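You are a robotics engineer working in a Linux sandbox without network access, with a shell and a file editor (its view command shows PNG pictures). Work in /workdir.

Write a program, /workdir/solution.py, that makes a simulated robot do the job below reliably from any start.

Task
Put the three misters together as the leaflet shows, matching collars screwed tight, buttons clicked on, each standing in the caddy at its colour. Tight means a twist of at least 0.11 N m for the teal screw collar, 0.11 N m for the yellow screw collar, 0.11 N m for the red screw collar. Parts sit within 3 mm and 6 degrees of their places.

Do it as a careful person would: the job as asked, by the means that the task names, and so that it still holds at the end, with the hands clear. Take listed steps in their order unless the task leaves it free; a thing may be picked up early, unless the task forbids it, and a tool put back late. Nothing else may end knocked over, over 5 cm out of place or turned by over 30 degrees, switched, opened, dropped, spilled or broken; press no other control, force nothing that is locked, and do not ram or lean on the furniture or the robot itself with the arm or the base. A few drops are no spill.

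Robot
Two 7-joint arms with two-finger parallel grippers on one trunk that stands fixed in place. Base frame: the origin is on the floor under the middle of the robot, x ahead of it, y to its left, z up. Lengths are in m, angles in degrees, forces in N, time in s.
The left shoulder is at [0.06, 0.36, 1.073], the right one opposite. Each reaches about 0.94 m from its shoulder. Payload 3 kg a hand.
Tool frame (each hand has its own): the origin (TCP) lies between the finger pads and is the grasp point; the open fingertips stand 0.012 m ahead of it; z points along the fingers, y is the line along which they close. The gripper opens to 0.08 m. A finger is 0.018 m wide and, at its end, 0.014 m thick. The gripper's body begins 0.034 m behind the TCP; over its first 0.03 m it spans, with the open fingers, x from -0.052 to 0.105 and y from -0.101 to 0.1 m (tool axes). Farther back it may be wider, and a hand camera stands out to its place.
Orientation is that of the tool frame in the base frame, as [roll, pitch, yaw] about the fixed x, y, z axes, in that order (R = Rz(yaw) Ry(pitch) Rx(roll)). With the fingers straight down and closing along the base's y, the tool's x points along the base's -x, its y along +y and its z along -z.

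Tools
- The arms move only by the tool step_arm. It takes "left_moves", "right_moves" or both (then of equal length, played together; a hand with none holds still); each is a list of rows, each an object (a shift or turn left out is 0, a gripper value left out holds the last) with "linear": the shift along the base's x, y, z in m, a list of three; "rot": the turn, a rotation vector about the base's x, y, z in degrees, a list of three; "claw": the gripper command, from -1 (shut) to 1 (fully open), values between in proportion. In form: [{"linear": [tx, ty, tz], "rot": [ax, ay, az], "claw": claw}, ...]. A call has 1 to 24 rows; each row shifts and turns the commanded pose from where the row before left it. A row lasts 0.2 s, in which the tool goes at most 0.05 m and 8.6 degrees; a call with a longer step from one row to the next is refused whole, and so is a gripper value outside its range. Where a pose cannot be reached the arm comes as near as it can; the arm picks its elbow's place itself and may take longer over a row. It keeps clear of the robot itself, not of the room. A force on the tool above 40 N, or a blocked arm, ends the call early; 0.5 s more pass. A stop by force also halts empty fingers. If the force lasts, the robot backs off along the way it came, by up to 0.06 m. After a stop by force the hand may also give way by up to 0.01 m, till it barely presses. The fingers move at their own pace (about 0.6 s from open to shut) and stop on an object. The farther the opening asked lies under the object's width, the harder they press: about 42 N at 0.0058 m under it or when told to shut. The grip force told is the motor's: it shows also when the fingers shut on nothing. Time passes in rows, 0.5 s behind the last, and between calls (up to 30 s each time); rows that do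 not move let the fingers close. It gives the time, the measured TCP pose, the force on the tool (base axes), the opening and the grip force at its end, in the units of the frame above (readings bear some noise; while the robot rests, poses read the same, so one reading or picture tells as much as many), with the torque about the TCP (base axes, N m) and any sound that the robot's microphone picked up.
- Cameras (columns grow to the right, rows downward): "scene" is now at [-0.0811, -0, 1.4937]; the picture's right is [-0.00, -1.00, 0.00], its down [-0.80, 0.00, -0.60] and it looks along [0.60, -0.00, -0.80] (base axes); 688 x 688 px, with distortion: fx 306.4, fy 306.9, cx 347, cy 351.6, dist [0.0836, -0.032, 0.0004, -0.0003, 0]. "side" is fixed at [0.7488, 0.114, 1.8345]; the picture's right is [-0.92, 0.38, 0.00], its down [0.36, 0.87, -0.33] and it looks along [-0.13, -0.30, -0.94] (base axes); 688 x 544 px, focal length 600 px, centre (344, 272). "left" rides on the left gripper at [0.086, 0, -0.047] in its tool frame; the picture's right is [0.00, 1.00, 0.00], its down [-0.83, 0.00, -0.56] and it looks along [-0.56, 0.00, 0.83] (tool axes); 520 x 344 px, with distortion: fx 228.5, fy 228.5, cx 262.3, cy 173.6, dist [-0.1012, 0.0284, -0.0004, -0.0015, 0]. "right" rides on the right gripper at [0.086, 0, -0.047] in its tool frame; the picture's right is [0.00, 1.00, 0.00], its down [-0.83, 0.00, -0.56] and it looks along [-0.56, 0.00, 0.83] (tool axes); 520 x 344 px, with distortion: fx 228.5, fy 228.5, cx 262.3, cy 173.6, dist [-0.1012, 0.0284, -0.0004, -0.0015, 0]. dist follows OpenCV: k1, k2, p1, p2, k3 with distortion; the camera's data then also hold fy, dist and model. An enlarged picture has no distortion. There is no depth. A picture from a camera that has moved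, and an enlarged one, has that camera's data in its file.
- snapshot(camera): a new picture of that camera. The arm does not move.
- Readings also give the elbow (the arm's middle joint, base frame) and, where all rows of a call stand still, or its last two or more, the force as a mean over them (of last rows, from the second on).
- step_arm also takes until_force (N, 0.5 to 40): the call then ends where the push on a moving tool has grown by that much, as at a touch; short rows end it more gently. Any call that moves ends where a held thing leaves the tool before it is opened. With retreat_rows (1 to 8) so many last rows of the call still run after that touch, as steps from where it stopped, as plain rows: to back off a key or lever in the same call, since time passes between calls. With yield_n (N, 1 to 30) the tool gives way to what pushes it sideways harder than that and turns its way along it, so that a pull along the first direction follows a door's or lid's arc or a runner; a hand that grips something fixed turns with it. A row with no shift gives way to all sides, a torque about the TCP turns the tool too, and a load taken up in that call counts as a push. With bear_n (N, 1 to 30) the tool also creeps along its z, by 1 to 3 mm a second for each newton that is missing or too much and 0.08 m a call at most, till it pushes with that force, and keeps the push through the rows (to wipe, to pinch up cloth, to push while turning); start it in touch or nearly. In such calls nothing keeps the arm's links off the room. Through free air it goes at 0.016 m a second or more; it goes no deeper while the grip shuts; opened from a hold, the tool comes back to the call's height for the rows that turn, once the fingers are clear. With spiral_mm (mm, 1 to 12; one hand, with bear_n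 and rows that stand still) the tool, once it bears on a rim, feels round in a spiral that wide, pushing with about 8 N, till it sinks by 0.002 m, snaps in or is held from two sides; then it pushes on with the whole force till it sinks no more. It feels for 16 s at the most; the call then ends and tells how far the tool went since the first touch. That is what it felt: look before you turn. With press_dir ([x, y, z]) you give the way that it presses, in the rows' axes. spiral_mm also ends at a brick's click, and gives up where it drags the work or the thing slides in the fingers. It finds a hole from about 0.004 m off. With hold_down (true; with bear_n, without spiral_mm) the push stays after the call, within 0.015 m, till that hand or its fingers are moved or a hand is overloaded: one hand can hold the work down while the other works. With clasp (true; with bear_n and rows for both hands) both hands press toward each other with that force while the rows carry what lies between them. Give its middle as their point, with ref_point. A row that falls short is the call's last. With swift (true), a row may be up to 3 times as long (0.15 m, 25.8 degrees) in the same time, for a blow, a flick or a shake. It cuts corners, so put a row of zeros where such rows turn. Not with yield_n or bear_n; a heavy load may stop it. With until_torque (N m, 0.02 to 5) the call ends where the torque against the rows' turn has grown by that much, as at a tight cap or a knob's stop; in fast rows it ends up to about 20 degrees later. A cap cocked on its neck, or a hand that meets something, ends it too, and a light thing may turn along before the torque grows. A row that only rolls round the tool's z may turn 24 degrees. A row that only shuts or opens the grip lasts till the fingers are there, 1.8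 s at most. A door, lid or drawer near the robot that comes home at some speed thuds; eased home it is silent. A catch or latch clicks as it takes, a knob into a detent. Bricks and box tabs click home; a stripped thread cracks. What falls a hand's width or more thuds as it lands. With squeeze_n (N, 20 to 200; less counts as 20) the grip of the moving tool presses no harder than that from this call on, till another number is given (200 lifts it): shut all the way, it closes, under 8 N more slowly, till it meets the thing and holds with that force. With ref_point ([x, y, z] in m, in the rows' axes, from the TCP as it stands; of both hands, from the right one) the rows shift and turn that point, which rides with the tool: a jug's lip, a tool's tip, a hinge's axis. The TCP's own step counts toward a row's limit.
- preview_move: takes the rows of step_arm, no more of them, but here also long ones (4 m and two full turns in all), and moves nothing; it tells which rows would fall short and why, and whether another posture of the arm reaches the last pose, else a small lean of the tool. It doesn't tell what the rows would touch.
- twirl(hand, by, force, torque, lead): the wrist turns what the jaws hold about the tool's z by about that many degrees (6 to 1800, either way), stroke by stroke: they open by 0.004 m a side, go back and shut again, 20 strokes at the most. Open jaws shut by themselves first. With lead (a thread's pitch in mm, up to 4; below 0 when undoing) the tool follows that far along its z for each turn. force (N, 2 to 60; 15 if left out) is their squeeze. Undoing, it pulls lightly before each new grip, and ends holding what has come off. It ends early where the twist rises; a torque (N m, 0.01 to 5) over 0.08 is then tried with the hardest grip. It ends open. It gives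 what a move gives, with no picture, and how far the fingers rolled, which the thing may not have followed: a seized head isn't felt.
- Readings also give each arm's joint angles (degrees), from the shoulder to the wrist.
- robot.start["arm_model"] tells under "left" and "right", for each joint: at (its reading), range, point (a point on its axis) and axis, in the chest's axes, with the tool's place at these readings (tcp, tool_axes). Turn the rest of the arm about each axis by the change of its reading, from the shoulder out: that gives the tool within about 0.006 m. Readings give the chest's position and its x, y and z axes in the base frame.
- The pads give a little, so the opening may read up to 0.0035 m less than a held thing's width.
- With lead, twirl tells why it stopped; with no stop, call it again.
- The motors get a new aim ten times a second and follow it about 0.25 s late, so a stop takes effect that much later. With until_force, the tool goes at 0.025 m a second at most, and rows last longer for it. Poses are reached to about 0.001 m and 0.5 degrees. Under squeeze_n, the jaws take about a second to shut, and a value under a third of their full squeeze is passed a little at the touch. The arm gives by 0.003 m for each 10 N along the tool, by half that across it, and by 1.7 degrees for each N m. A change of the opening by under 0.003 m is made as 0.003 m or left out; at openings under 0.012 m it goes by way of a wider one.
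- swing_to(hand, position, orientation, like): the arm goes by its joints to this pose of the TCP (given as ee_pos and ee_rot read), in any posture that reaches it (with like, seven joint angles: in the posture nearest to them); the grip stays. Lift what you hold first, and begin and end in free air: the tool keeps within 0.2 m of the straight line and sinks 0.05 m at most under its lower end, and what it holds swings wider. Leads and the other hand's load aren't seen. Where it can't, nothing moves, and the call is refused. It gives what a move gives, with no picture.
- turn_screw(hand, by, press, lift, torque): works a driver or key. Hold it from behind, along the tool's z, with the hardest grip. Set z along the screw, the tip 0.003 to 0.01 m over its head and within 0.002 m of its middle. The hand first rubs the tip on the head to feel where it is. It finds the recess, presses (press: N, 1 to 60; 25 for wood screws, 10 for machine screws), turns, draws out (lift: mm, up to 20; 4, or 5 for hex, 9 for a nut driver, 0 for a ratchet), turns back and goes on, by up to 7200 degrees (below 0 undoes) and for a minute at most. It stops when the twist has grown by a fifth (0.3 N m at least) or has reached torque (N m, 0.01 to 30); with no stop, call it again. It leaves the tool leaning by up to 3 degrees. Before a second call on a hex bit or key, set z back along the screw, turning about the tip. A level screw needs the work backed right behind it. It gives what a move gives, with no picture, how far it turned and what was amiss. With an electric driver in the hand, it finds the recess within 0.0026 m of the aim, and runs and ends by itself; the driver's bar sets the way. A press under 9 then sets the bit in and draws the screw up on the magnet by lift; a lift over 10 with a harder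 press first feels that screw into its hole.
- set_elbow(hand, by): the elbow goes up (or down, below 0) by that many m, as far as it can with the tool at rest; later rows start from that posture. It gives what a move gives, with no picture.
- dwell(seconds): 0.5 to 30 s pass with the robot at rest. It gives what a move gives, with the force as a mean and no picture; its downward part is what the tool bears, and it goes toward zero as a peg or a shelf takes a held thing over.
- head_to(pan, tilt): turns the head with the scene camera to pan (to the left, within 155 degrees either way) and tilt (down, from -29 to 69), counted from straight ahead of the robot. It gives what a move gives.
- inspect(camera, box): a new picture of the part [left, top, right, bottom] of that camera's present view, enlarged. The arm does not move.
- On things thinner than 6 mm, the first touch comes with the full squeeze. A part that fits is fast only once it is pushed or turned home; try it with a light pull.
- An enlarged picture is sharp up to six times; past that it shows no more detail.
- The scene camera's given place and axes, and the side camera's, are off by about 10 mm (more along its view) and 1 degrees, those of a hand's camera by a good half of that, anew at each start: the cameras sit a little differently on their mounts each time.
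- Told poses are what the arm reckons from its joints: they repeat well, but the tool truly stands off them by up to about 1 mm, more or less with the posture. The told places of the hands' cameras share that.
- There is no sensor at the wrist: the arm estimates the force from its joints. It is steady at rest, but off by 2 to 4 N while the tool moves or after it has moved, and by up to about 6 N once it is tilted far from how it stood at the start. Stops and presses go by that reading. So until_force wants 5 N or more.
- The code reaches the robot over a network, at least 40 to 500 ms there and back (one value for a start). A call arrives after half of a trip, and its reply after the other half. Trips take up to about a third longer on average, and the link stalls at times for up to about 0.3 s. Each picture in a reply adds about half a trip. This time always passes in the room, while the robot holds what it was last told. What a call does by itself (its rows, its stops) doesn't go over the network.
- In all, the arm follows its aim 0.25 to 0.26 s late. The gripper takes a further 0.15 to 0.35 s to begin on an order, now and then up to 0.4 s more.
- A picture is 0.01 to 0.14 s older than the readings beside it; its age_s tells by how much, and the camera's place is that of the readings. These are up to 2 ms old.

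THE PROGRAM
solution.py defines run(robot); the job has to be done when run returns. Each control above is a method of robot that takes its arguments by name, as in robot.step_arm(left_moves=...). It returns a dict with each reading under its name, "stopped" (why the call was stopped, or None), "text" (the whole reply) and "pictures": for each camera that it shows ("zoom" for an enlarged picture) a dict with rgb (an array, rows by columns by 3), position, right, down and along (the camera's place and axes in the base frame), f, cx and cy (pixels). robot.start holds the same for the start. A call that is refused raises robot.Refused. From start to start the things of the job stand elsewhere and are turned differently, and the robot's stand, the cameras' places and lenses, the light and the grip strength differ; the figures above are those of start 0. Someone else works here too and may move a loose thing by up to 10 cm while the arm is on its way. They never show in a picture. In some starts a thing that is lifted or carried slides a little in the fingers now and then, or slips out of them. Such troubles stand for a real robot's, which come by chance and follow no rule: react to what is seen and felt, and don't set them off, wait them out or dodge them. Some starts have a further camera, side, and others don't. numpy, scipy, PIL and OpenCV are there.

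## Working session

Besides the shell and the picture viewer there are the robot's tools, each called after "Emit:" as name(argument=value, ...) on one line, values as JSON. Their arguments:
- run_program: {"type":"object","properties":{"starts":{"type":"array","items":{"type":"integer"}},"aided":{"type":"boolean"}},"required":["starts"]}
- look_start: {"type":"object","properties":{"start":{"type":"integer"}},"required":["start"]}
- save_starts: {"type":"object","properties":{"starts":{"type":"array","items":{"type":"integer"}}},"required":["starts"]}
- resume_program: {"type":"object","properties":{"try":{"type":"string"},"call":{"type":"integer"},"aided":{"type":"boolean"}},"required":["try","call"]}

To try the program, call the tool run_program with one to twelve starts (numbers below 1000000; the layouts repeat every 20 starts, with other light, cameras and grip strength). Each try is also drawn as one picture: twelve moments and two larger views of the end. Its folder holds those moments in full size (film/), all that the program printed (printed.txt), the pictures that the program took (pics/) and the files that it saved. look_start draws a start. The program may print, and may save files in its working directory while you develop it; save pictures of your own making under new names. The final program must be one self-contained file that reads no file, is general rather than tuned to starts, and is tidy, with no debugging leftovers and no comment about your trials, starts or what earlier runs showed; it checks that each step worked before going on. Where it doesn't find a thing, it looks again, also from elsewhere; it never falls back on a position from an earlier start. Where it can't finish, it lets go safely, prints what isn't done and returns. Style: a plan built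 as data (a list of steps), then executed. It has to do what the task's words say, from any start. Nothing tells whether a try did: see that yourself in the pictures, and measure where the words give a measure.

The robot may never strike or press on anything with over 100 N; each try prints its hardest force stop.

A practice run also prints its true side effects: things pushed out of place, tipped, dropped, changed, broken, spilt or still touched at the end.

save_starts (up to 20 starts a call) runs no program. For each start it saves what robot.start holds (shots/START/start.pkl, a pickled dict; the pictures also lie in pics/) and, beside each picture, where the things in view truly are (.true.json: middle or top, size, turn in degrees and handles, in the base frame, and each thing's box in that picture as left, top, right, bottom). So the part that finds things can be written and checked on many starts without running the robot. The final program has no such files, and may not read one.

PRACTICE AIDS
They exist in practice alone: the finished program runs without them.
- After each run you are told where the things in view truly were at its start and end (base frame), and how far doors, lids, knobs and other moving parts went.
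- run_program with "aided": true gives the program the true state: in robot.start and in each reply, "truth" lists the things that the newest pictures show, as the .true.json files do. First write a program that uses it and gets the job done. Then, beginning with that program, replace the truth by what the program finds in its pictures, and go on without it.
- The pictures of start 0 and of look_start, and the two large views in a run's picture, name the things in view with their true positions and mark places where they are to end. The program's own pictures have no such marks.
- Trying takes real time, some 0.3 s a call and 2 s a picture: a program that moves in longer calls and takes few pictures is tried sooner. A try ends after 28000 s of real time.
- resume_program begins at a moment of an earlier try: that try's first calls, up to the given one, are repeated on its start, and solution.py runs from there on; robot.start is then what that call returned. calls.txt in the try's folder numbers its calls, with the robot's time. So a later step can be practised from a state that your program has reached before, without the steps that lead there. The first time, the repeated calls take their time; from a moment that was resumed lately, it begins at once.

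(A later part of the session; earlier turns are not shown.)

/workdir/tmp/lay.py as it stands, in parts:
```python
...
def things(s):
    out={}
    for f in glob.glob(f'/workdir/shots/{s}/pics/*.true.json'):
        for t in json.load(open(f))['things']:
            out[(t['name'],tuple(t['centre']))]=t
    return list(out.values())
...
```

```bash
cd /workdir && ls src tmp runs && cat src/a_base.py src/b_view.py
```

```text
runs:
002_start0
003_start0
004_start0
005_start0
005_start8
006_start0
007_start0
008_start0
009_start0
010_start0
011_start0
012_start0
013_start0
014_start0
015_start0
016_start0
016_start1
016_start2
016_start3
016_start4
016_start5
016_start6
016_start7
016_start8
016_start9
017_start10
017_start11
017_start12
017_start13
017_start14
017_start15
017_start16
017_start17
017_start18
017_start19
018_start1
018_start12
018_start18
018_start8

src:
a_base.py
b_view.py
c_fit.py
d_find.py
e_room.py
f_arm.py

tmp:
a.png
b.png
cal.py
calib.pkl
dbg.py
dim.py
fing.png
hand.png
head.py
lay.png
lay.py
m1.py
m2.py
mont.py
off.py
off2.py
plot.py
scene0.png
scene1.png
scene2.png
scene3.png
scene4.png
showlog.py
t1.py
t2.py
t3.py
t3b.py
t4.py
t5.py
t6.py
t7.py
t8.py
x0.npy
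"""Assemble three misters in their caddy: bottles, pumps, screw collars, buttons.

The two hand cameras survey the table and are calibrated on the caddy. The job is a
list of steps. Each step looks at its part and at the place where it goes, chooses an
arm and a way to hold the hand that clears everything else, and checks the result by
sight, by the height of the touch, by the twist or by the click.
"""
import itertools
from dataclasses import dataclass

import cv2
import numpy as np
from scipy import ndimage
from scipy.optimize import least_squares
from scipy.spatial import cKDTree
from scipy.spatial.transform import Rotation

MM = 0.001
UP = np.array([0.0, 0.0, 1.0])
COLOURS = ("teal", "yellow", "red")

# The workplace and the kit, in metres.
TABLE = 0.800
AREA = ((0.22, 1.06), (-0.50, 0.42))
CADDY_SIZE = (0.1954, 0.0756, 0.032)
CADDY_FLOOR = TABLE + 0.008
HOLE_RADIUS, HOLE_PITCH, HOLE_BACK, DAB_FRONT = 0.021, 0.065, 0.008, 0.032
STAND_SIZE = (0.152, 0.064, 0.100)
STAND_TOP_WIDTH, PUMP_PITCH = 0.044, 0.045
LEAFLET_SIZE = (0.420, 0.193, 0.265)


class Trouble(Exception):
    """A step did not go as it should."""


def unit(v):
    return v / np.maximum(np.linalg.norm(v, axis=-1, keepdims=True), 1e-12)


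def turn(vector):
    """The rotation matrix of a rotation vector in degrees."""
    return Rotation.from_rotvec(np.array(vector, float), degrees=True).as_matrix()


def turn_between(start, end):
    return Rotation.from_matrix(end @ start.T).as_rotvec(degrees=True)


def wrap(angle):
    return (angle + 180.0) % 360.0 - 180.0


def bearing(v):
    return np.degrees(np.arctan2(v[1], v[0]))


def level(angle):
    """The level unit vector with this bearing."""
    return np.array([np.cos(np.radians(angle)), np.sin(np.radians(angle)), 0.0])


def at_height(point, z):
    return np.array([point[0], point[1], z])


def apart(a, b):
    """The level distance between two points."""
    return float(np.hypot(a[0] - b[0], a[1] - b[1]))


def attitude(heading, tilt=0.0):
    """Tool axes with the camera looking along heading and the fingers tilted that way from down."""
    return turn([0, 0, heading]) @ turn([0, -tilt, 0]) @ np.diag([-1.0, 1.0, -1.0])


@dataclass(frozen=True)
class Pose:
    """A pose of the tool whose fingers close along a level line. The heading is not wrapped."""
    tcp: np.ndarray
    heading: float
    tilt: float = 0.0

    @property
    def axes(self):
        return attitude(self.heading, self.tilt)

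    def shifted(self, shift):
        return Pose(self.tcp + shift, self.heading, self.tilt)

    def above(self, z):
        return Pose(at_height(self.tcp, max(z, self.tcp[2])), self.heading, self.tilt)

    def towards(self, goal, stride, swing):
        """The poses on the straight way to goal, in steps of at most stride and swing."""
        turns = np.array([goal.heading - self.heading, goal.tilt - self.tilt])
        count = int(max(np.linalg.norm(goal.tcp - self.tcp) / stride, np.linalg.norm(turns) / swing)) + 1
        return [Pose(self.tcp + k * (goal.tcp - self.tcp), *((self.heading, self.tilt) + k * turns))
                for k in np.arange(1, count + 1) / count]


# ---------------------------------------------------------------------------- pictures

class Camera:
    """A hand camera: its place on the tool, the correction of that place, and its white."""

    def __init__(self, picture, tcp, axes):
        self.picture = picture
        self.place = axes.T @ (np.array(picture["position"]) - tcp)
        told = axes.T @ np.array([picture[k] for k in ("right", "down", "along")]).T
        self.axes = Rotation.from_matrix(told).as_matrix()
        self.correction = np.zeros(6)
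        self.white = np.full(3, 180.0)

    def mount(self, correction=None):
        correction = self.correction if correction is None else correction
        return self.place + correction[:3], turn(correction[3:]) @ self.axes


class View:
    """A picture together with the pose of the hand that took it."""

    def __init__(self, picture, camera, tcp, axes, opening):
        self.rgb = np.ascontiguousarray(picture["rgb"])
        self.camera, self.tcp, self.axes, self.opening = camera, tcp, axes, opening
        self.focal = np.array([picture["f"], picture.get("fy", picture["f"])], float)
        self.centre = np.array([picture["cx"], picture["cy"]], float) - 0.5
        dist = picture.get("dist")
        self.dist = np.zeros(5) if dist is None else np.array(dist, float)
        self.smooth = cv2.GaussianBlur(self.rgb.astype(np.float32), (0, 0), 0.8)
        self.light = cv2.GaussianBlur((self.rgb.astype(np.float32) / 255) ** 2.2, (0, 0), 0.8)
        self.open = np.ones(self.rgb.shape[:2], np.float32)
        for side in (-1, 1):
            corners = [(x, side * (opening / 2 + y), z)
                       for z, half, outer in ((0.0125, 0.009, 0.015), (-0.03, 0.011, 0.032))
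                       for x in (-half, half) for y in (0, outer)]
            self.cover(tcp + np.array(corners) @ axes.T)

    def pose(self, correction=None):
        place, axes = self.camera.mount(correction)
        return self.tcp + self.axes @ place, self.axes @ axes

    @property
    def eye(self):
        return self.pose()[0]

    def project(self, points, correction=None):
        eye, axes = self.pose(correction)
        local = (points - eye) @ axes
        depth = np.maximum(local[..., 2], 1e-4)
        x, y = local[..., 0] / depth, local[..., 1] / depth
        k1, k2, p1, p2, _ = self.dist
        r2 = np.minimum(x * x + y * y, 4.0)
        gain = 1 + k1 * r2 + k2 * r2 * r2
        bent = np.stack([x * gain + 2 * p1 * x * y + p2 * (r2 + 2 * x * x),
                         y * gain + p1 * (r2 + 2 * y * y) + 2 * p2 * x * y], -1)
        return np.clip(self.centre + self.focal * bent, -2e4, 2e4)

    def rays(self, pixels):
        flat = (pixels - self.centre) / self.focal
        flat = cv2.undistortPointsIter(flat[:, None], np.eye(3), self.dist, None, None,
                                       (cv2.TERM_CRITERIA_COUNT, 20, 0))[:, 0]
        return unit(np.c_[flat, np.ones(len(flat))] @ self.pose()[1].T)

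    def scale(self, point):
        """Pixels per metre at that point."""
        eye, axes = self.pose()
        return self.focal[0] / max((point - eye) @ axes[:, 2], 0.02)

    def cover(self, points):
        """Mark what lies behind the convex hull of these points as hidden."""
        hull = cv2.convexHull(np.round(self.project(points)).astype(np.int32))
        cv2.fillConvexPoly(self.open, hull, 0.0)
        cv2.polylines(self.open, [hull], True, 0.0, 7)

    def classes(self):
        """For each kind of surface, how much each pixel looks like it (0 to 1)."""
        rgb = self.smooth / self.camera.white.astype(np.float32)
        hue, saturation, value = cv2.split(cv2.cvtColor(rgb, cv2.COLOR_RGB2HSV))
        return {name: (ramp(np.abs(wrap(hue - middle)), *width) * band(saturation, *sat)
                       * band(value, *val)).astype(np.float32)
                for name, (middle, width, sat, val) in SURFACES.items()}


# Hue with its spread, and the soft limits of saturation and of brightness against the table.
SURFACES = {
    "teal": (193, (26, 15), (0.15, 0.28, 2, 3), (0.05, 0.12, 2, 3)),
    "yellow": (42, (13, 9), (0.42, 0.55, 2, 3), (0.2, 0.32, 2, 3)),
    "red": (356, (20, 13), (0.25, 0.4, 2, 3), (0.08, 0.18, 2, 3)),
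    "wood": (31, (14, 8), (0.18, 0.28, 0.5, 0.6), (0.45, 0.65, 2, 3)),
    "dark": (0, (400, 200), (-2, -1, 0.2, 0.3), (-2, -1, 0.4, 0.55)),
    "pale": (0, (400, 200), (-2, -1, 0.15, 0.25), (0.4, 0.55, 9, 10)),
}


def ramp(value, zero, one):
    return np.clip((value - zero) / (one - zero), 0, 1)


def band(value, low_zero, low_one, high_one, high_zero):
    return ramp(value, low_zero, low_one) * ramp(value, high_zero, high_one)


def sample(image, pixels):
    pixels = np.asarray(pixels, np.float32)
    grid = pixels if pixels.ndim == 3 else pixels[None]
    values = cv2.remap(image, grid[..., 0], grid[..., 1], cv2.INTER_LINEAR)
    return values if pixels.ndim == 3 else values[0]
```

```bash
cd /workdir && cat src/c_fit.py src/d_find.py
```

```text
# ---------------------------------------------------------------------------- outlines

def circle(radius, z, count):
    angle = np.linspace(0, 2 * np.pi, count, endpoint=False)
    return np.c_[radius * np.cos(angle), radius * np.sin(angle), np.full(count, z)]


@dataclass(frozen=True)
class Shape:
    """A round part: (radius, height) pairs in mm from the foot up, and rims seen on its top."""
    profile: tuple
    rims: tuple = ()

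    @property
    def height(self):
        return self.profile[-1][1] * MM

    @property
    def radius(self):
        return max(r for r, _ in self.profile) * MM

    def rings(self):
        return np.array([circle(r * MM, z * MM, 48) for r, z in self.profile])

    def mask(self, view, foot, axes):
        mask = np.zeros(view.open.shape, np.float32)
        rings = np.round(view.project(foot + self.rings() @ axes.T) * 16).astype(np.int32)
        for pair in zip(rings, rings[1:]):
            cv2.fillConvexPoly(mask, cv2.convexHull(np.vstack(pair)), 1.0, shift=4)
        return mask

    def outline(self, view, foot, axes):
        """Points and tangents of the edges that show in the view, in the part's own frame."""
        eye = (view.eye - foot) @ axes
        points = [np.vstack([circle(r * MM, z * MM, int(4 * r) + 6) for r, z in self.profile])]
        tangents = [np.cross(UP, points[0])]
        profile = np.array(self.profile) * MM
        for (r0, z0), (r1, z1) in zip(profile, profile[1:]):
            if z1 - z0 < 2 * MM:
                continue
            slope = (r1 - r0) / (z1 - z0)
            cosine = (r0 + slope * (eye[2] - z0)) / max(np.hypot(*eye[:2]), 1e-6)
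            for side in (-1, 1) if abs(cosine) < 1 else ():
                out = level(bearing(eye) + side * np.degrees(np.arccos(cosine)))
                z = np.linspace(z0, z1, min(int((z1 - z0) / MM / 1.2) + 2, 24))[1:-1, None]
                points.append((r0 + slope * (z - z0)) * out + z * UP)
                tangents.append(np.tile(slope * out + UP, (len(z), 1)))
        points, tangents = np.vstack(points), unit(np.vstack(tangents))
        pixels, normals = image_edges(view, foot + points @ axes.T, tangents @ axes.T)
        mask = self.mask(view, foot, axes)
        free = np.minimum(sample(mask, pixels + 1.6 * normals), sample(mask, pixels - 1.6 * normals))
        points, tangents = points[free < 0.3], tangents[free < 0.3]
        for r, z in self.rims:
            rim = circle(r * MM, z * MM, int(4 * r) + 6)
            points, tangents = np.vstack([points, rim]), np.vstack([tangents, unit(np.cross(UP, rim))])
        return points, tangents


BOTTLE = Shape(((19.0, 0), (20.0, 1.0), (20.0, 73.4), (17.5, 79.0), (11.0, 84.0), (11.0, 99.0)))
PUMP = Shape(((10.5, 0), (10.5, 2.0), (6.0, 2.0), (6.0, 14.5), (5.1, 15.8), (2.5, 15.8),
              (2.5, 22.5), (1.55, 23.9)))
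COLLAR = Shape(((14.5, 0), (14.5, 15.5), (13.0, 17.0)), rims=((7.0, 17.0),))
BUTTON = Shape(((7.95, 0), (7.95, 14.6), (7.35, 15.2)))


def image_edges(view, points, tangents, correction=None):
    pixels = view.project(points, correction)
    along = unit(view.project(points + 0.2 * MM * tangents, correction) - pixels)
    return pixels, np.c_[along[:, 1], -along[:, 0]]


def best_shift(view, pixels, normals, reach):
    """The shift of an outline in the picture that lays it on the most edges."""
    step = max(reach / 14, 1.0)
    image = cv2.GaussianBlur(view.smooth, (0, 0), 0.7 * step)
    span = np.arange(-reach, reach + 0.01, step)
    shifts = np.array([s for s in itertools.product(span, span) if np.hypot(*s) <= reach + 0.01])
    spots = pixels + shifts[:, None]
    change = np.linalg.norm(sample(image, spots + step * normals)
                            - sample(image, spots - step * normals), axis=2)
    score = (change / (change + 25) * sample(view.open, spots)).mean(1)
    return shifts[score.argmax()], step


def nearest_edges(view, pixels, normals, reach):
    """How far along each normal the clearest nearby edge lies, and how much it counts."""
    span = np.arange(-reach - 1, reach + 1.1, 0.5)
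    values = sample(view.light, pixels[:, None] + span[:, None] * normals[:, None])
    change = np.linalg.norm(values[:, 2:] - values[:, :-2], axis=2)
    contrast = 116 * change[:, 1:-1] / (values[:, 2:-2].mean(2) + 0.01) ** 0.55
    span = span[1:-1]
    peak = (change[:, 1:-1] >= change[:, :-2]) & (change[:, 1:-1] > change[:, 2:])
    near = 1 - 0.5 * (span[1:-1] / reach) ** 2
    index = (contrast * peak * near).argmax(1)
    rows = np.arange(len(index))
    before, top, after = (change[rows, index + k] for k in range(3))
    fine = 0.25 * (before - after) / np.minimum(before - 2 * top + after, -1e-6)
    weight = ramp(contrast[rows, index], 1.5, 6.0) * peak[rows, index]
    return span[index + 1] + np.clip(fine, -0.5, 0.5), weight


def align(views, outline, pose, start, spread, reach, correction=lambda x: None):
    """Fit the numbers x so that a model's edges lie on the pictures' edges.

    outline(view, x) gives edges in the model's frame, pose(x) that frame. The fit stays
    within about spread of start and looks for the model up to reach (m) away. Returns x
    and the share of the visible outline that has found an edge.
    """
    def shown(view, x):
        origin, axes = pose(x)
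        points, tangents = outline(view, x)
        pixels, normals = image_edges(view, origin + points @ axes.T, tangents @ axes.T, correction(x))
        seen = sample(view.open, pixels) > 0.99
        return points[seen], pixels[seen], normals[seen]

    def misfit(x, pairs, scale):
        origin, axes = pose(x)
        gaps = [((view.project(origin + points @ axes.T, correction(x)) - goals) * normals).sum(1)
                * weight / scale for view, points, goals, normals, weight in pairs]
        gaps = np.concatenate(gaps)
        return np.r_[0.4 * np.sign(gaps) * np.sqrt(np.log1p(gaps ** 2)), (x - start) / spread]

    start, spread = np.array(start, float), np.array(spread, float)
    x, window, share = start, None, 0.0
    for _ in range(6):
        pairs, steps, found = [], [], []
        for view in views:
            points, pixels, normals = shown(view, x)
            if len(points) < 12:
                continue
            if window is None:
                shift, step = best_shift(view, pixels, normals, reach * view.scale(pose(x)[0]))
                pixels = pixels + shift
                steps.append(step)
            offset, weight = nearest_edges(view, pixels, normals, window or 1.5 * step + 1)
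            pairs.append((view, points, pixels + offset[:, None] * normals, normals, weight))
            found.append(weight * (np.abs(offset) < 1.3))
        if not pairs:
            return x, 0.0
        share = float(np.concatenate(found).mean())
        if window is None:
            x = least_squares(misfit, x, args=(pairs, 3.0 * max(steps)), x_scale=spread).x
            x = least_squares(misfit, x, args=(pairs, max(steps)), x_scale=spread).x
            window = 1.5 * max(steps) + 2
        else:
            x = least_squares(misfit, x, args=(pairs, window / 5), x_scale=spread).x
            window = max(0.6 * window, 2.5)
    return x, share


# ---------------------------------------------------------------------------- finding things

class Chart:
    """Several pictures laid onto level planes over the table, to vote for where things are."""
    CELL = 2.5 * MM

    def __init__(self, views, area=AREA):
        self.views = views
        self.xs, self.ys = (np.arange(*span, self.CELL) for span in area)
        self.grid = np.stack(np.meshgrid(self.xs, self.ys, [0.0], indexing="ij"), -1)[:, :, 0]
        self.classes = [view.classes() for view in views]
        self.planes = {}

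    def plane(self, height):
        if height not in self.planes:
            points = self.grid + (TABLE + height) * UP
            self.planes[height] = []
            for view in self.views:
                pixels = view.project(points).astype(np.float32)
                steep = unit(view.eye - points)[..., 2].astype(np.float32)
                self.planes[height].append((pixels, sample(view.open, pixels) * ramp(steep, 0.35, 0.7)))
        return self.planes[height]

    def layer(self, name, height):
        """How much each cell looks like that surface at that height over the table."""
        plane = self.plane(height)
        votes = sum(sample(c[name], pixels) * weight for c, (pixels, weight) in zip(self.classes, plane))
        return votes / (sum(weight for _, weight in plane) + 0.05)

    def patch(self, size, heading=0.0):
        """Coordinates along and across heading of a square patch of cells."""
        span = np.arange(-round(size / self.CELL), round(size / self.CELL) + 1) * self.CELL
        x, y = np.meshgrid(span, span, indexing="ij")
        c, s, _ = level(heading)
        return x * c + y * s, y * c - x * s

    def mean(self, layer, inside):
        kernel = inside.astype(np.float32)
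        return cv2.filter2D(layer, -1, kernel / kernel.sum(), borderType=cv2.BORDER_CONSTANT)

    def ring(self, layer, inner, outer):
        radius = np.hypot(*self.patch(outer))
        return self.mean(layer, (radius >= inner) & (radius <= outer))

    def peaks(self, score, count, gap=0.02):
        score, found = score.copy(), []
        for _ in range(count):
            i, j = np.unravel_index(score.argmax(), score.shape)
            found.append((float(score[i, j]), at_height(self.grid[i, j], TABLE)))
            score[np.linalg.norm(self.grid - self.grid[i, j], axis=2) < gap] = -9
        return found

    def value(self, layer, point):
        cell = (np.array(point[:2]) - (self.xs[0], self.ys[0])) / self.CELL
        return float(sample(layer, [cell[::-1]])[0])

    def caddy(self):
        """The likeliest caddy: its score, its middle hole and its heading."""
        wood, best = self.layer("wood", CADDY_SIZE[2]), []
        for heading in range(0, 360, 6):
            u, v = self.patch(0.125, heading)
            rim = np.maximum(np.abs(u) - CADDY_SIZE[0] / 2, np.abs(v + HOLE_BACK) - CADDY_SIZE[1] / 2)
            hole = np.min([np.hypot(u - k * HOLE_PITCH, v) for k in (-1, 0, 1)], 0)
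            score = (self.mean(wood, (rim < -4 * MM) & (hole > HOLE_RADIUS + 3 * MM))
                     - self.mean(wood, hole < HOLE_RADIUS - 4 * MM)
                     - 0.5 * self.mean(wood, (rim > 6 * MM) & (rim < 20 * MM)))
            best.append((*self.peaks(score, 1)[0], heading))
        return max(best, key=lambda b: b[0])

    def stand(self):
        """The likeliest drying stand: its score, its middle and its heading."""
        wood, best = self.layer("wood", STAND_SIZE[2]), []
        for heading in range(0, 180, 3):
            u, v = self.patch(0.1, heading)
            rim = np.maximum(np.abs(u) - STAND_SIZE[0] / 2, np.abs(v) - STAND_TOP_WIDTH / 2)
            hole = np.min([np.hypot(u - k * PUMP_PITCH, v) for k in (-1, 0, 1)], 0)
            score = (self.mean(wood, (rim < -2 * MM) & (hole > 13 * MM))
                     - 0.5 * self.mean(wood, hole < 7 * MM)
                     - 0.5 * self.mean(wood, (rim > 2 * MM) & (rim < 12 * MM)))
            best.append((*self.peaks(score, 1)[0], heading))
        return max(best, key=lambda b: b[0])

    def likeness(self, kind, colour):
        """For each cell, how much it looks as if such a part stood there."""
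        if kind == "bottle":
            layers = [(self.layer(colour, h), r * MM) for h, r in ((0.005, 20), (0.04, 20), (0.07, 20), (0.095, 11))]
            cores = [self.ring(layer, 0, r - 3 * MM) for layer, r in layers]
            rims = [self.ring(layer, r + 3 * MM, r + 12 * MM) for layer, r in layers]
            return 0.5 * (np.min(cores, 0) + np.mean(cores, 0)) - np.mean(rims, 0)
        if kind == "collar":
            paint = self.layer(colour, 0.012)
            return (self.ring(paint, 7 * MM, 13 * MM) - self.ring(paint, 20 * MM, 27 * MM)
                    - 0.5 * self.ring(self.layer(colour, 0.06), 0, 10 * MM))
        dark = self.layer("dark", 0.008)
        return (self.ring(dark, 0, 6 * MM) - self.ring(dark, 13 * MM, 19 * MM)
                - 0.5 * (1 - self.ring(self.layer("pale", 0.0), 14 * MM, 22 * MM)))

    def dabs(self, middle, heading):
        """The heading that has the paint dabs in front, and their colours from left to right."""
        paint = {c: self.ring(self.layer(c, CADDY_SIZE[2]), 0, 8 * MM) for c in COLOURS}

        def fit(choice):
            along, back = level(choice[0]), level(choice[0] + 90)
            return sum(self.value(paint[c], middle + k * HOLE_PITCH * along - DAB_FRONT * back)
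                       for k, c in zip((-1, 0, 1), choice[1]))
        return max(itertools.product((heading, heading + 180), itertools.permutations(COLOURS)), key=fit)


@dataclass
class Caddy:
    middle: np.ndarray
    heading: float
    colours: tuple

    def hole(self, colour):
        shift = (self.colours.index(colour) - 1) * HOLE_PITCH * level(self.heading)
        return at_height(self.middle + shift, CADDY_FLOOR)

    @property
    def numbers(self):
        return np.r_[self.middle[:2], self.heading]

    def place(self, numbers):
        self.middle, self.heading = at_height(numbers, TABLE), float(numbers[2])

    @staticmethod
    def pose(numbers):
        return at_height(numbers, TABLE + CADDY_SIZE[2]), turn([0, 0, numbers[2]])

    @staticmethod
    def outline(view, numbers):
        """The rims of the holes and the border of the top."""
        ring = circle(HOLE_RADIUS, 0, 36)
        points = [ring + (k * HOLE_PITCH, 0, 0) for k in (-1, 0, 1)]
        tangents = [unit(np.cross(UP, ring))] * 3
        half = np.array([CADDY_SIZE[0], CADDY_SIZE[1], 0]) / 2
        corners = half * [(-1, -1, 0), (1, -1, 0), (1, 1, 0), (-1, 1, 0)] - (0, HOLE_BACK, 0)
        for a, b in zip(corners, np.roll(corners, -1, 0)):
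            points.append(np.linspace(a, b, int(np.linalg.norm(b - a) / 0.008))[1:-1])
            tangents.append(np.tile(unit(b - a), (len(points[-1]), 1)))
        return np.vstack(points), np.vstack(tangents)


def measure_white(views):
    """The colour of the bare table in these pictures."""
    grid = np.stack(np.meshgrid(*(np.arange(*span, 0.01) for span in AREA), [TABLE]), -1)[:, :, 0]
    found = []
    for view in views:
        pixels = view.project(grid)
        found.append(sample(view.smooth, pixels)[sample(view.open, pixels) > 0.9])
    rgb = np.vstack(found)
    rgb = rgb[np.ptp(rgb, axis=1) < 0.3 * rgb.max(1)]
    return np.median(rgb[rgb.mean(1) > 0.75 * np.percentile(rgb.mean(1), 85)], 0)


def calibrate(views, caddy, reach):
    """Correct one camera's place so that all its pictures agree on the caddy."""
    camera = views[0].camera
    spread = [0.01, 0.01, 5] + [0.005] * 3 + [0.7] * 3
    x, share = align(views, Caddy.outline, Caddy.pose, np.r_[caddy.numbers, camera.correction],
                     spread, reach, correction=lambda x: x[3:])
    camera.correction = x[3:]
    caddy.place(x[:3])
    return share
```

```bash
cd /workdir && cat src/e_room.py src/f_arm.py tmp/dbg.py && tail -70 solution.py && cat tmp/off2.py tmp/lay.py tmp/showlog.py
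```

```text
# ---------------------------------------------------------------------------- obstacles

def feature_cloud(views):
    """Points over the table on which pairs of pictures agree."""
    sift, matcher = cv2.SIFT_create(contrastThreshold=0.02), cv2.BFMatcher()
    features = []
    for view in views:
        grey = cv2.cvtColor(view.rgb, cv2.COLOR_RGB2GRAY)
        keys, marks = sift.detectAndCompute(grey, (view.open > 0.5).astype(np.uint8))
        if len(keys) > 2:
            features.append((view.eye, view.rays(np.array([k.pt for k in keys]) - 0.25), marks))
    cloud = [np.zeros((0, 3))]
    for (eye_a, rays_a, marks_a), (eye_b, rays_b, marks_b) in itertools.combinations(features, 2):
        pairs = [(best.queryIdx, best.trainIdx) for best, second in matcher.knnMatch(marks_a, marks_b, 2)
                 if best.distance < 0.85 * second.distance]
        if not pairs:
            continue
        a, b = rays_a[[i for i, _ in pairs]], rays_b[[j for _, j in pairs]]
        cosine, base = (a * b).sum(1), eye_b - eye_a
        sine2 = np.maximum(1 - cosine ** 2, 1e-9)
        reach_a = (a @ base - cosine * (b @ base)) / sine2
        reach_b = (cosine * (a @ base) - b @ base) / sine2
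        on_a, on_b = eye_a + reach_a[:, None] * a, eye_b + reach_b[:, None] * b
        good = ((np.linalg.norm(on_a - on_b, axis=1) < 1.5 * MM) & (sine2 > 0.02)
                & (np.minimum(reach_a, reach_b) > 0.1) & (on_a[:, 2] > TABLE + 0.02))
        cloud.append((on_a + on_b)[good] / 2)
    return np.vstack(cloud)


def find_leaflet(cloud):
    """The middle and the heading of the tent card, from the print on its sloping face."""
    width, depth, height = LEAFLET_SIZE
    cloud = cloud[cloud[:, 2] < TABLE + height]
    high = cloud[:, 2] > TABLE + 0.13
    best = (0, None, None)
    for heading in np.arange(0, 360, 1.0):
        ridge = cloud @ level(heading + 90) + (TABLE + height - cloud[:, 2]) * depth / 2 / height
        for offset in np.unique(np.round(ridge[high] / 0.004)) * 0.004:
            on_face = np.abs(ridge - offset) < 0.004
            votes = (on_face & high).sum() + 0.3 * on_face.sum()
            if votes > best[0]:
                best = (votes, heading, on_face, offset)
    if best[0] < 15:
        return None
    _, heading, on_face, offset = best
    return heading, offset, np.sort(cloud[on_face] @ level(heading)),cloud[on_face]


# ---------------------------------------------------------------------------- the arms

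class Link:
    """The robot's controls and its latest readings."""

    def __init__(self, robot):
        self.robot, self.state = robot, robot.start

    def call(self, control, **arguments):
        try:
            reply = getattr(self.robot, control)(**arguments)
        except self.robot.Refused as refusal:
            raise Trouble(f"{control} was refused: {refusal}") from refusal
        if "left_ee_pos" in reply:
            self.state = reply
        return reply


class Arm:
    def __init__(self, link, side):
        self.link, self.side = link, side
        self.sign = 1 if side == "left" else -1
        self.shoulder = np.array([0.06, 0.36 * self.sign, 1.073])
        self.rest = Pose(np.array([0.35, 0.50 * self.sign, 1.22]), 0.0)
        self.heading, self.camera, self.held = 0.0, None, None

    def reading(self, name):
        return np.array(self.link.state[f"{self.side}_{name}"], float)

    @property
    def tcp(self):
        return self.reading("ee_pos")

    @property
    def axes(self):
        return Rotation.from_euler("xyz", self.reading("ee_rot"), degrees=True).as_matrix()

    @property
    def opening(self):
        return float(self.reading("opening"))

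    @property
    def pose(self):
        axes = self.axes
        heading = self.heading + wrap(bearing(axes[:, 1]) - 90 - self.heading)
        return Pose(self.tcp, heading, np.degrees(np.arctan2(axes[:, 2] @ level(heading), -axes[2, 2])))

    def step(self, rows, **options):
        """Play any number of rows, up to the first stop."""
        for first in range(0, len(rows), 20):
            part = rows[first:first + 20]
            reply = self.link.call("step_arm", **{f"{self.side}_moves": part}, **options)
            planned = self.heading + sum(row.get("rot", (0, 0, 0))[2] for row in part)
            self.heading = (self.heading + planned) / 2 if reply.get("stopped") else planned
            self.heading = self.pose.heading
            if reply.get("stopped"):
                break
        return reply

    def move(self, goal, stride=0.04):
        """Go straight to goal through free air."""
        for _ in range(3):
            tcp, axes, rows = self.tcp, self.axes, []
            for pose in self.pose.towards(goal, stride, 7.5):
                rows.append({"linear": (pose.tcp - tcp).tolist(), "rot": turn_between(axes, pose.axes).tolist()})
                tcp, axes = pose.tcp, pose.axes
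            stopped = self.step(rows).get("stopped")
            if stopped:
                raise Trouble(f"the {self.side} arm was stopped: {stopped}")
            if (np.linalg.norm(self.tcp - goal.tcp) < 3 * MM
                    and np.linalg.norm(turn_between(self.axes, goal.axes)) < 2):
                return
        raise Trouble(f"the {self.side} arm does not reach {np.round(goal.tcp, 3)}")

    def settle(self, goal, point=(0.0, 0.0, 0.0)):
        """Go to goal so exactly that this point of the tool is right, seen from above."""
        self.move(goal, 0.015)
        for _ in range(3):
            error = goal.tcp + goal.axes @ point - self.tcp - self.axes @ point
            if np.hypot(*error[:2]) < 0.3 * MM:
                return
            self.step([{"linear": error.tolist()}])

    def touch(self, z, stride):
        """Sink to height z or until something is felt twice at the same height."""
        felt = np.inf
        while self.tcp[2] > z + 0.6 * MM:
            depth = self.tcp[2] - z
            count = int(depth / stride) + 1
            if not self.step([{"linear": [0, 0, -depth / count]}] * count, until_force=5.5).get("stopped"):
                break
            if felt - self.tcp[2] < 1.0 * MM:
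                return max(felt, self.tcp[2])
            felt = self.tcp[2]
        return self.tcp[2]

    def bear(self, force, rows):
        return self.step(rows, bear_n=force, press_dir=[0, 0, -1])

    def open(self, width):
        self.step([{"claw": min(width / 0.04 - 1, 1.0)}])

    def shut(self):
        self.step([{"claw": -1.0}])

    def look(self, points=None, margin=0.008):
        """A picture at rest: the whole view, or enlarged around these points."""
        self.link.call("dwell", seconds=0.5)
        if points is None:
            picture = self.link.call("snapshot", camera=self.side)["pictures"][self.side]
            self.camera = self.camera or Camera(picture, self.tcp, self.axes)
        else:
            whole = View(self.camera.picture, self.camera, self.tcp, self.axes, self.opening)
            pixels, size = whole.project(points), np.array(whole.open.shape[::-1])
            extent = np.ptp(pixels, axis=0) + 2 * margin * whole.scale(points.mean(0))
            extent = size * np.clip((extent / size).max(), 1 / 5, 1)
            corner = np.clip((pixels.min(0) + pixels.max(0) - extent) / 2, 0, size - extent)
            box = [int(n) for n in (*corner, *(corner + extent))]
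            picture = self.link.call("inspect", camera=self.side, box=box)["pictures"]["zoom"]
        return View(picture, self.camera, self.tcp, self.axes, self.opening)


import pickle as _pk
LOG=[]
_look=Arm.look
def _l(self,points=None,margin=.008,**k):
    v=_look(self,points,margin,**k); st=self.link.state
    P=dict(rgb=v.rgb,f=v.focal[0],fy=v.focal[1],cx=v.centre[0]+.5,cy=v.centre[1]+.5,dist=v.dist,**{k:self.camera.picture[k] for k in ('position','right','down','along')})
    P.update(cam=self.side,tag='survey' if points is None else 'zoom',left=(v.tcp,v.axes),right_=(v.tcp,v.axes),open=(v.opening,v.opening),truth=st.get('truth'),t=st['time_s'],corr=self.camera.correction.copy())
    LOG.append(P); return v
Arm.look=_l
            if np.hypot(*error[:2]) < 0.3 * MM:
                return
            self.step([{"linear": error.tolist()}])

    def touch(self, z, stride):
        """Sink to height z or until something is felt twice at the same height."""
        felt = np.inf
        while self.tcp[2] > z + 0.6 * MM:
            depth = self.tcp[2] - z
            count = int(depth / stride) + 1
            if not self.step([{"linear": [0, 0, -depth / count]}] * count, until_force=5.5).get("stopped"):
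                break
            if felt - self.tcp[2] < 1.0 * MM:
                return max(felt, self.tcp[2])
            felt = self.tcp[2]
        return self.tcp[2]

    def bear(self, force, rows):
        return self.step(rows, bear_n=force, press_dir=[0, 0, -1])

    def open(self, width):
        self.step([{"claw": min(width / 0.04 - 1, 1.0)}])

    def shut(self):
        self.step([{"claw": -1.0}])

    def look(self, points=None, margin=0.008):
        """A picture at rest: the whole view, or enlarged around these points."""
        self.link.call("dwell", seconds=0.5)
        if points is None:
            picture = self.link.call("snapshot", camera=self.side)["pictures"][self.side]
            self.camera = self.camera or Camera(picture, self.tcp, self.axes)
        else:
            whole = View(self.camera.picture, self.camera, self.tcp, self.axes, self.opening)
            pixels, size = whole.project(points), np.array(whole.open.shape[::-1])
            extent = np.ptp(pixels, axis=0) + 2 * margin * whole.scale(points.mean(0))
            extent = size * np.clip((extent / size).max(), 1 / 5, 1)
            corner = np.clip((pixels.min(0) + pixels.max(0) - extent) / 2, 0, size - extent)
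            box = [int(n) for n in (*corner, *(corner + extent))]
            picture = self.link.call("inspect", camera=self.side, box=box)["pictures"]["zoom"]
        return View(picture, self.camera, self.tcp, self.axes, self.opening)


import pickle as _pk
LOG=[]
_look=Arm.look
def _l(self,points=None,margin=.008,**k):
    v=_look(self,points,margin,**k); st=self.link.state
    P=dict(rgb=v.rgb,f=v.focal[0],fy=v.focal[1],cx=v.centre[0]+.5,cy=v.centre[1]+.5,dist=v.dist,**{k:self.camera.picture[k] for k in ('position','right','down','along')})
    P.update(cam=self.side,tag='survey' if points is None else 'zoom',left=(v.tcp,v.axes),right_=(v.tcp,v.axes),open=(v.opening,v.opening),truth=st.get('truth'),t=st['time_s'],corr=self.camera.correction.copy())
    LOG.append(P); return v
Arm.look=_l
SURVEY={'right':((.48,-.40,1.15,20,0),(.52,-.46,1.15,25,0),(.54,-.34,1.16,15,0),(.62,-.28,1.15,60,-10),(.66,-.12,1.14,110,-15),(.62,-.02,1.13,0,-10),(.60,0,1.13,-70,-10),(.50,-.06,1.15,0,-30)),
 'left':((.50,.22,1.14,-30,-10),(.60,.14,1.13,-110,-10),(.68,.06,1.14,-50,-15),(.56,.08,1.13,60,-10),(.54,.06,1.15,-10,-32))}
def run(robot):
    link=Link(robot); A={s:Arm(link,s) for s in ('right','left')}
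    A['left'].move(A['left'].rest); A['right'].move(A['right'].pose.above(1.15)); cad=None
    for s,a in A.items():
        V=[]
        for x,y,z,h,t in SURVEY[s]: a.move(Pose(np.array([x,y,z]),h,t)); V.append(a.look())
        a.camera.white=measure_white(V)
        if cad is None: ch=Chart(V); sc,mid,hd=ch.caddy(); cad=Caddy(mid,*ch.dabs(mid,hd))
        calibrate(V,cad,.018)
        d=cad.middle-a.shoulder; p=at_height(a.shoulder+d*min(1,.74/np.hypot(*d[:2])),.96); az=bearing(d)
        a.move(Pose(at_height(p,1.1),az+a.sign*60))
        for k in (60,-40,-140):
            a.move(Pose(p,az+a.sign*k)); o,R=Caddy.pose(cad.numbers); V.append(a.look(o+Caddy.outline(None,None)[0]@R.T))
        print(s,calibrate(V,cad,.003),cad.numbers,a.camera.correction,a.reading('joint angles'))
        a.move(a.pose.above(1.1)); a.move(a.rest)
    _pk.dump(LOG,open('log.pkl','wb'))
import pickle,glob,sys,os,numpy as np,cv2,time
np.set_printoptions(precision=2,suppress=True,linewidth=200)
def source(parts=None):
    return ''.join(open(f).read() for f in sorted(glob.glob('/workdir/src/*.py')) if parts is None or os.path.basename(f)[0] in parts)
def load(run,S):
    L=pickle.load(open(run+'/log.pkl','rb')); cams={}; out=[]
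    for P in L:
        h=P['cam']; p,R=P['left'] if h=='left' else P['right_']
        if h not in cams: cams[h]=S['Camera'](P,p,R)
        v=S['View'](P,cams[h],p,R,P['open'][h=='right']); v.tag=P['tag']; v.hand=h; out.append(v)
    return cams,out
def survey(s,S):
    d=glob.glob(f'/workdir/runs/01[67]_start{s}')[0]
    T={}
    for t in pickle.load(open(d+'/truth.pkl','rb')): T.setdefault(t['name'],[]).append(t)
    return *load(d,S),T
import json,glob,pickle
def things(s):
    out={}
    for f in glob.glob(f'/workdir/shots/{s}/pics/*.true.json'):
        for t in json.load(open(f))['things']:
            out[(t['name'],tuple(t['centre']))]=t
    return list(out.values())
if __name__=='__main__':
  for s in range(20):
    d=pickle.load(open(f'/workdir/shots/{s}/start.pkl','rb'))
    print('==',s,list(d['pictures']),d['left_ee_pos'],d['right_ee_pos'],d['chest position'],d['head pan, tilt'])
    T=sorted(things(s),key=lambda t:t['name'])
    seen=set()
    for t in T:
        n=t['name']
        if any(k in n for k in ['caddy','stand']): print('  ',n,t['centre'],t.get('size'),t.get('yaw'),t.get('foot_top_z'))
        elif any(k in n for k in ['pump','bottle','collar','button']):
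            k=n.split()[-1]
            if (k,tuple(t['size'])) not in seen:
                seen.add((k,tuple(t['size'])));print('  ',k,t['size'],t.get('foot_top_z'),t['tilt'],end=';')
    print()
    print('   ',[t['name'] for t in T if 'bottle' in t['name']], [t['name'] for t in T if not any(k in t['name'] for k in ['pump','bottle','collar','button','caddy','stand'])])
import pickle,sys,cv2,numpy as np
L=pickle.load(open(sys.argv[1]+'/log.pkl','rb')); tags=sys.argv[2].split(','); cols=int(sys.argv[3]) if len(sys.argv)>3 else 3
sc=float(sys.argv[4]) if len(sys.argv)>4 else .9
ims=[]
for P in L:
    if any(P['tag'].startswith(t) for t in tags):
        im=cv2.resize(P['rgb'][::-1,::-1,::-1],(int(520*sc),int(346*sc))); cv2.putText(im,P['tag'],(4,16),0,.5,(255,0,255)); ims.append(im)
while len(ims)%cols: ims.append(ims[0]*0)
cv2.imwrite('tmp/a.png',np.vstack([np.hstack(ims[i:i+cols]) for i in range(0,len(ims),cols)]))
```

View /workdir/start0/pics/000_scene.png

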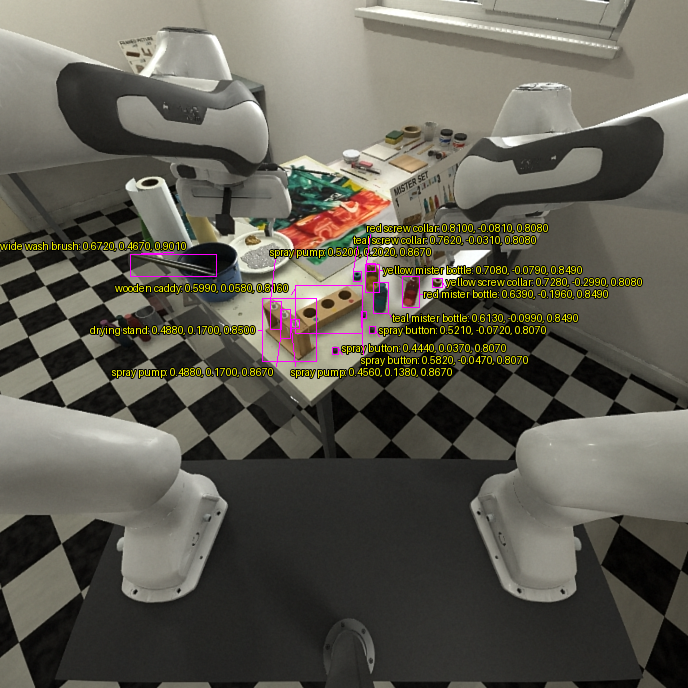

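```bash
cd /workdir && python tmp/showlog.py runs/018_start1 survey 4 0.7 && python - <<'E'
import sys; sys.path.insert(0,'tmp')
from lay import things
for s in range(20):
    T=things(s); seen={}
    for t in T: seen[t['name']]=t
    print(s,[(n,t['centre'],t.get('size'),t.get('yaw')) for n,t in seen.items() if 'leaf' in n or 'card' in n])
print([ (t['name'],t['centre'],t.get('size')) for t in things(0)])
E
```

```text
0 []
1 []
2 []
3 []
4 []
5 []
6 []
7 []
8 []
9 []
10 []
11 []
12 []
13 []
14 []
15 []
16 []
17 []
18 []
19 []
[('wooden caddy', [0.599, 0.058, 0.816], [0.196, 0.076, 0.032]), ('teal mister bottle', [0.613, -0.099, 0.849], [0.04, 0.04, 0.099]), ('spray pump', [0.456, 0.138, 0.867], [0.021, 0.021, 0.114]), ('yellow mister bottle', [0.708, -0.079, 0.849], [0.04, 0.04, 0.099]), ('spray pump', [0.488, 0.17, 0.867], [0.021, 0.021, 0.114]), ('red mister bottle', [0.639, -0.196, 0.849], [0.04, 0.04, 0.099]), ('spray pump', [0.52, 0.202, 0.867], [0.021, 0.021, 0.114]), ('teal screw collar', [0.762, -0.031, 0.808], [0.029, 0.029, 0.017]), ('spray button', [0.521, -0.072, 0.807], [0.016, 0.016, 0.015]), ('yellow screw collar', [0.728, -0.299, 0.808], [0.029, 0.029, 0.017]), ('spray button', [0.444, 0.037, 0.807], [0.016, 0.016, 0.015]), ('red screw collar', [0.81, -0.081, 0.808], [0.029, 0.029, 0.017]), ('spray button', [0.582, -0.047, 0.807], [0.016, 0.016, 0.015]), ('drying stand', [0.488, 0.17, 0.85], [0.152, 0.064, 0.1]), ("pail's wire loop", [0.645, 0.352, 0.898], None), ('wide wash brush', [0.672, 0.467, 0.901], [0.3, 0.034, 0.014])]
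```

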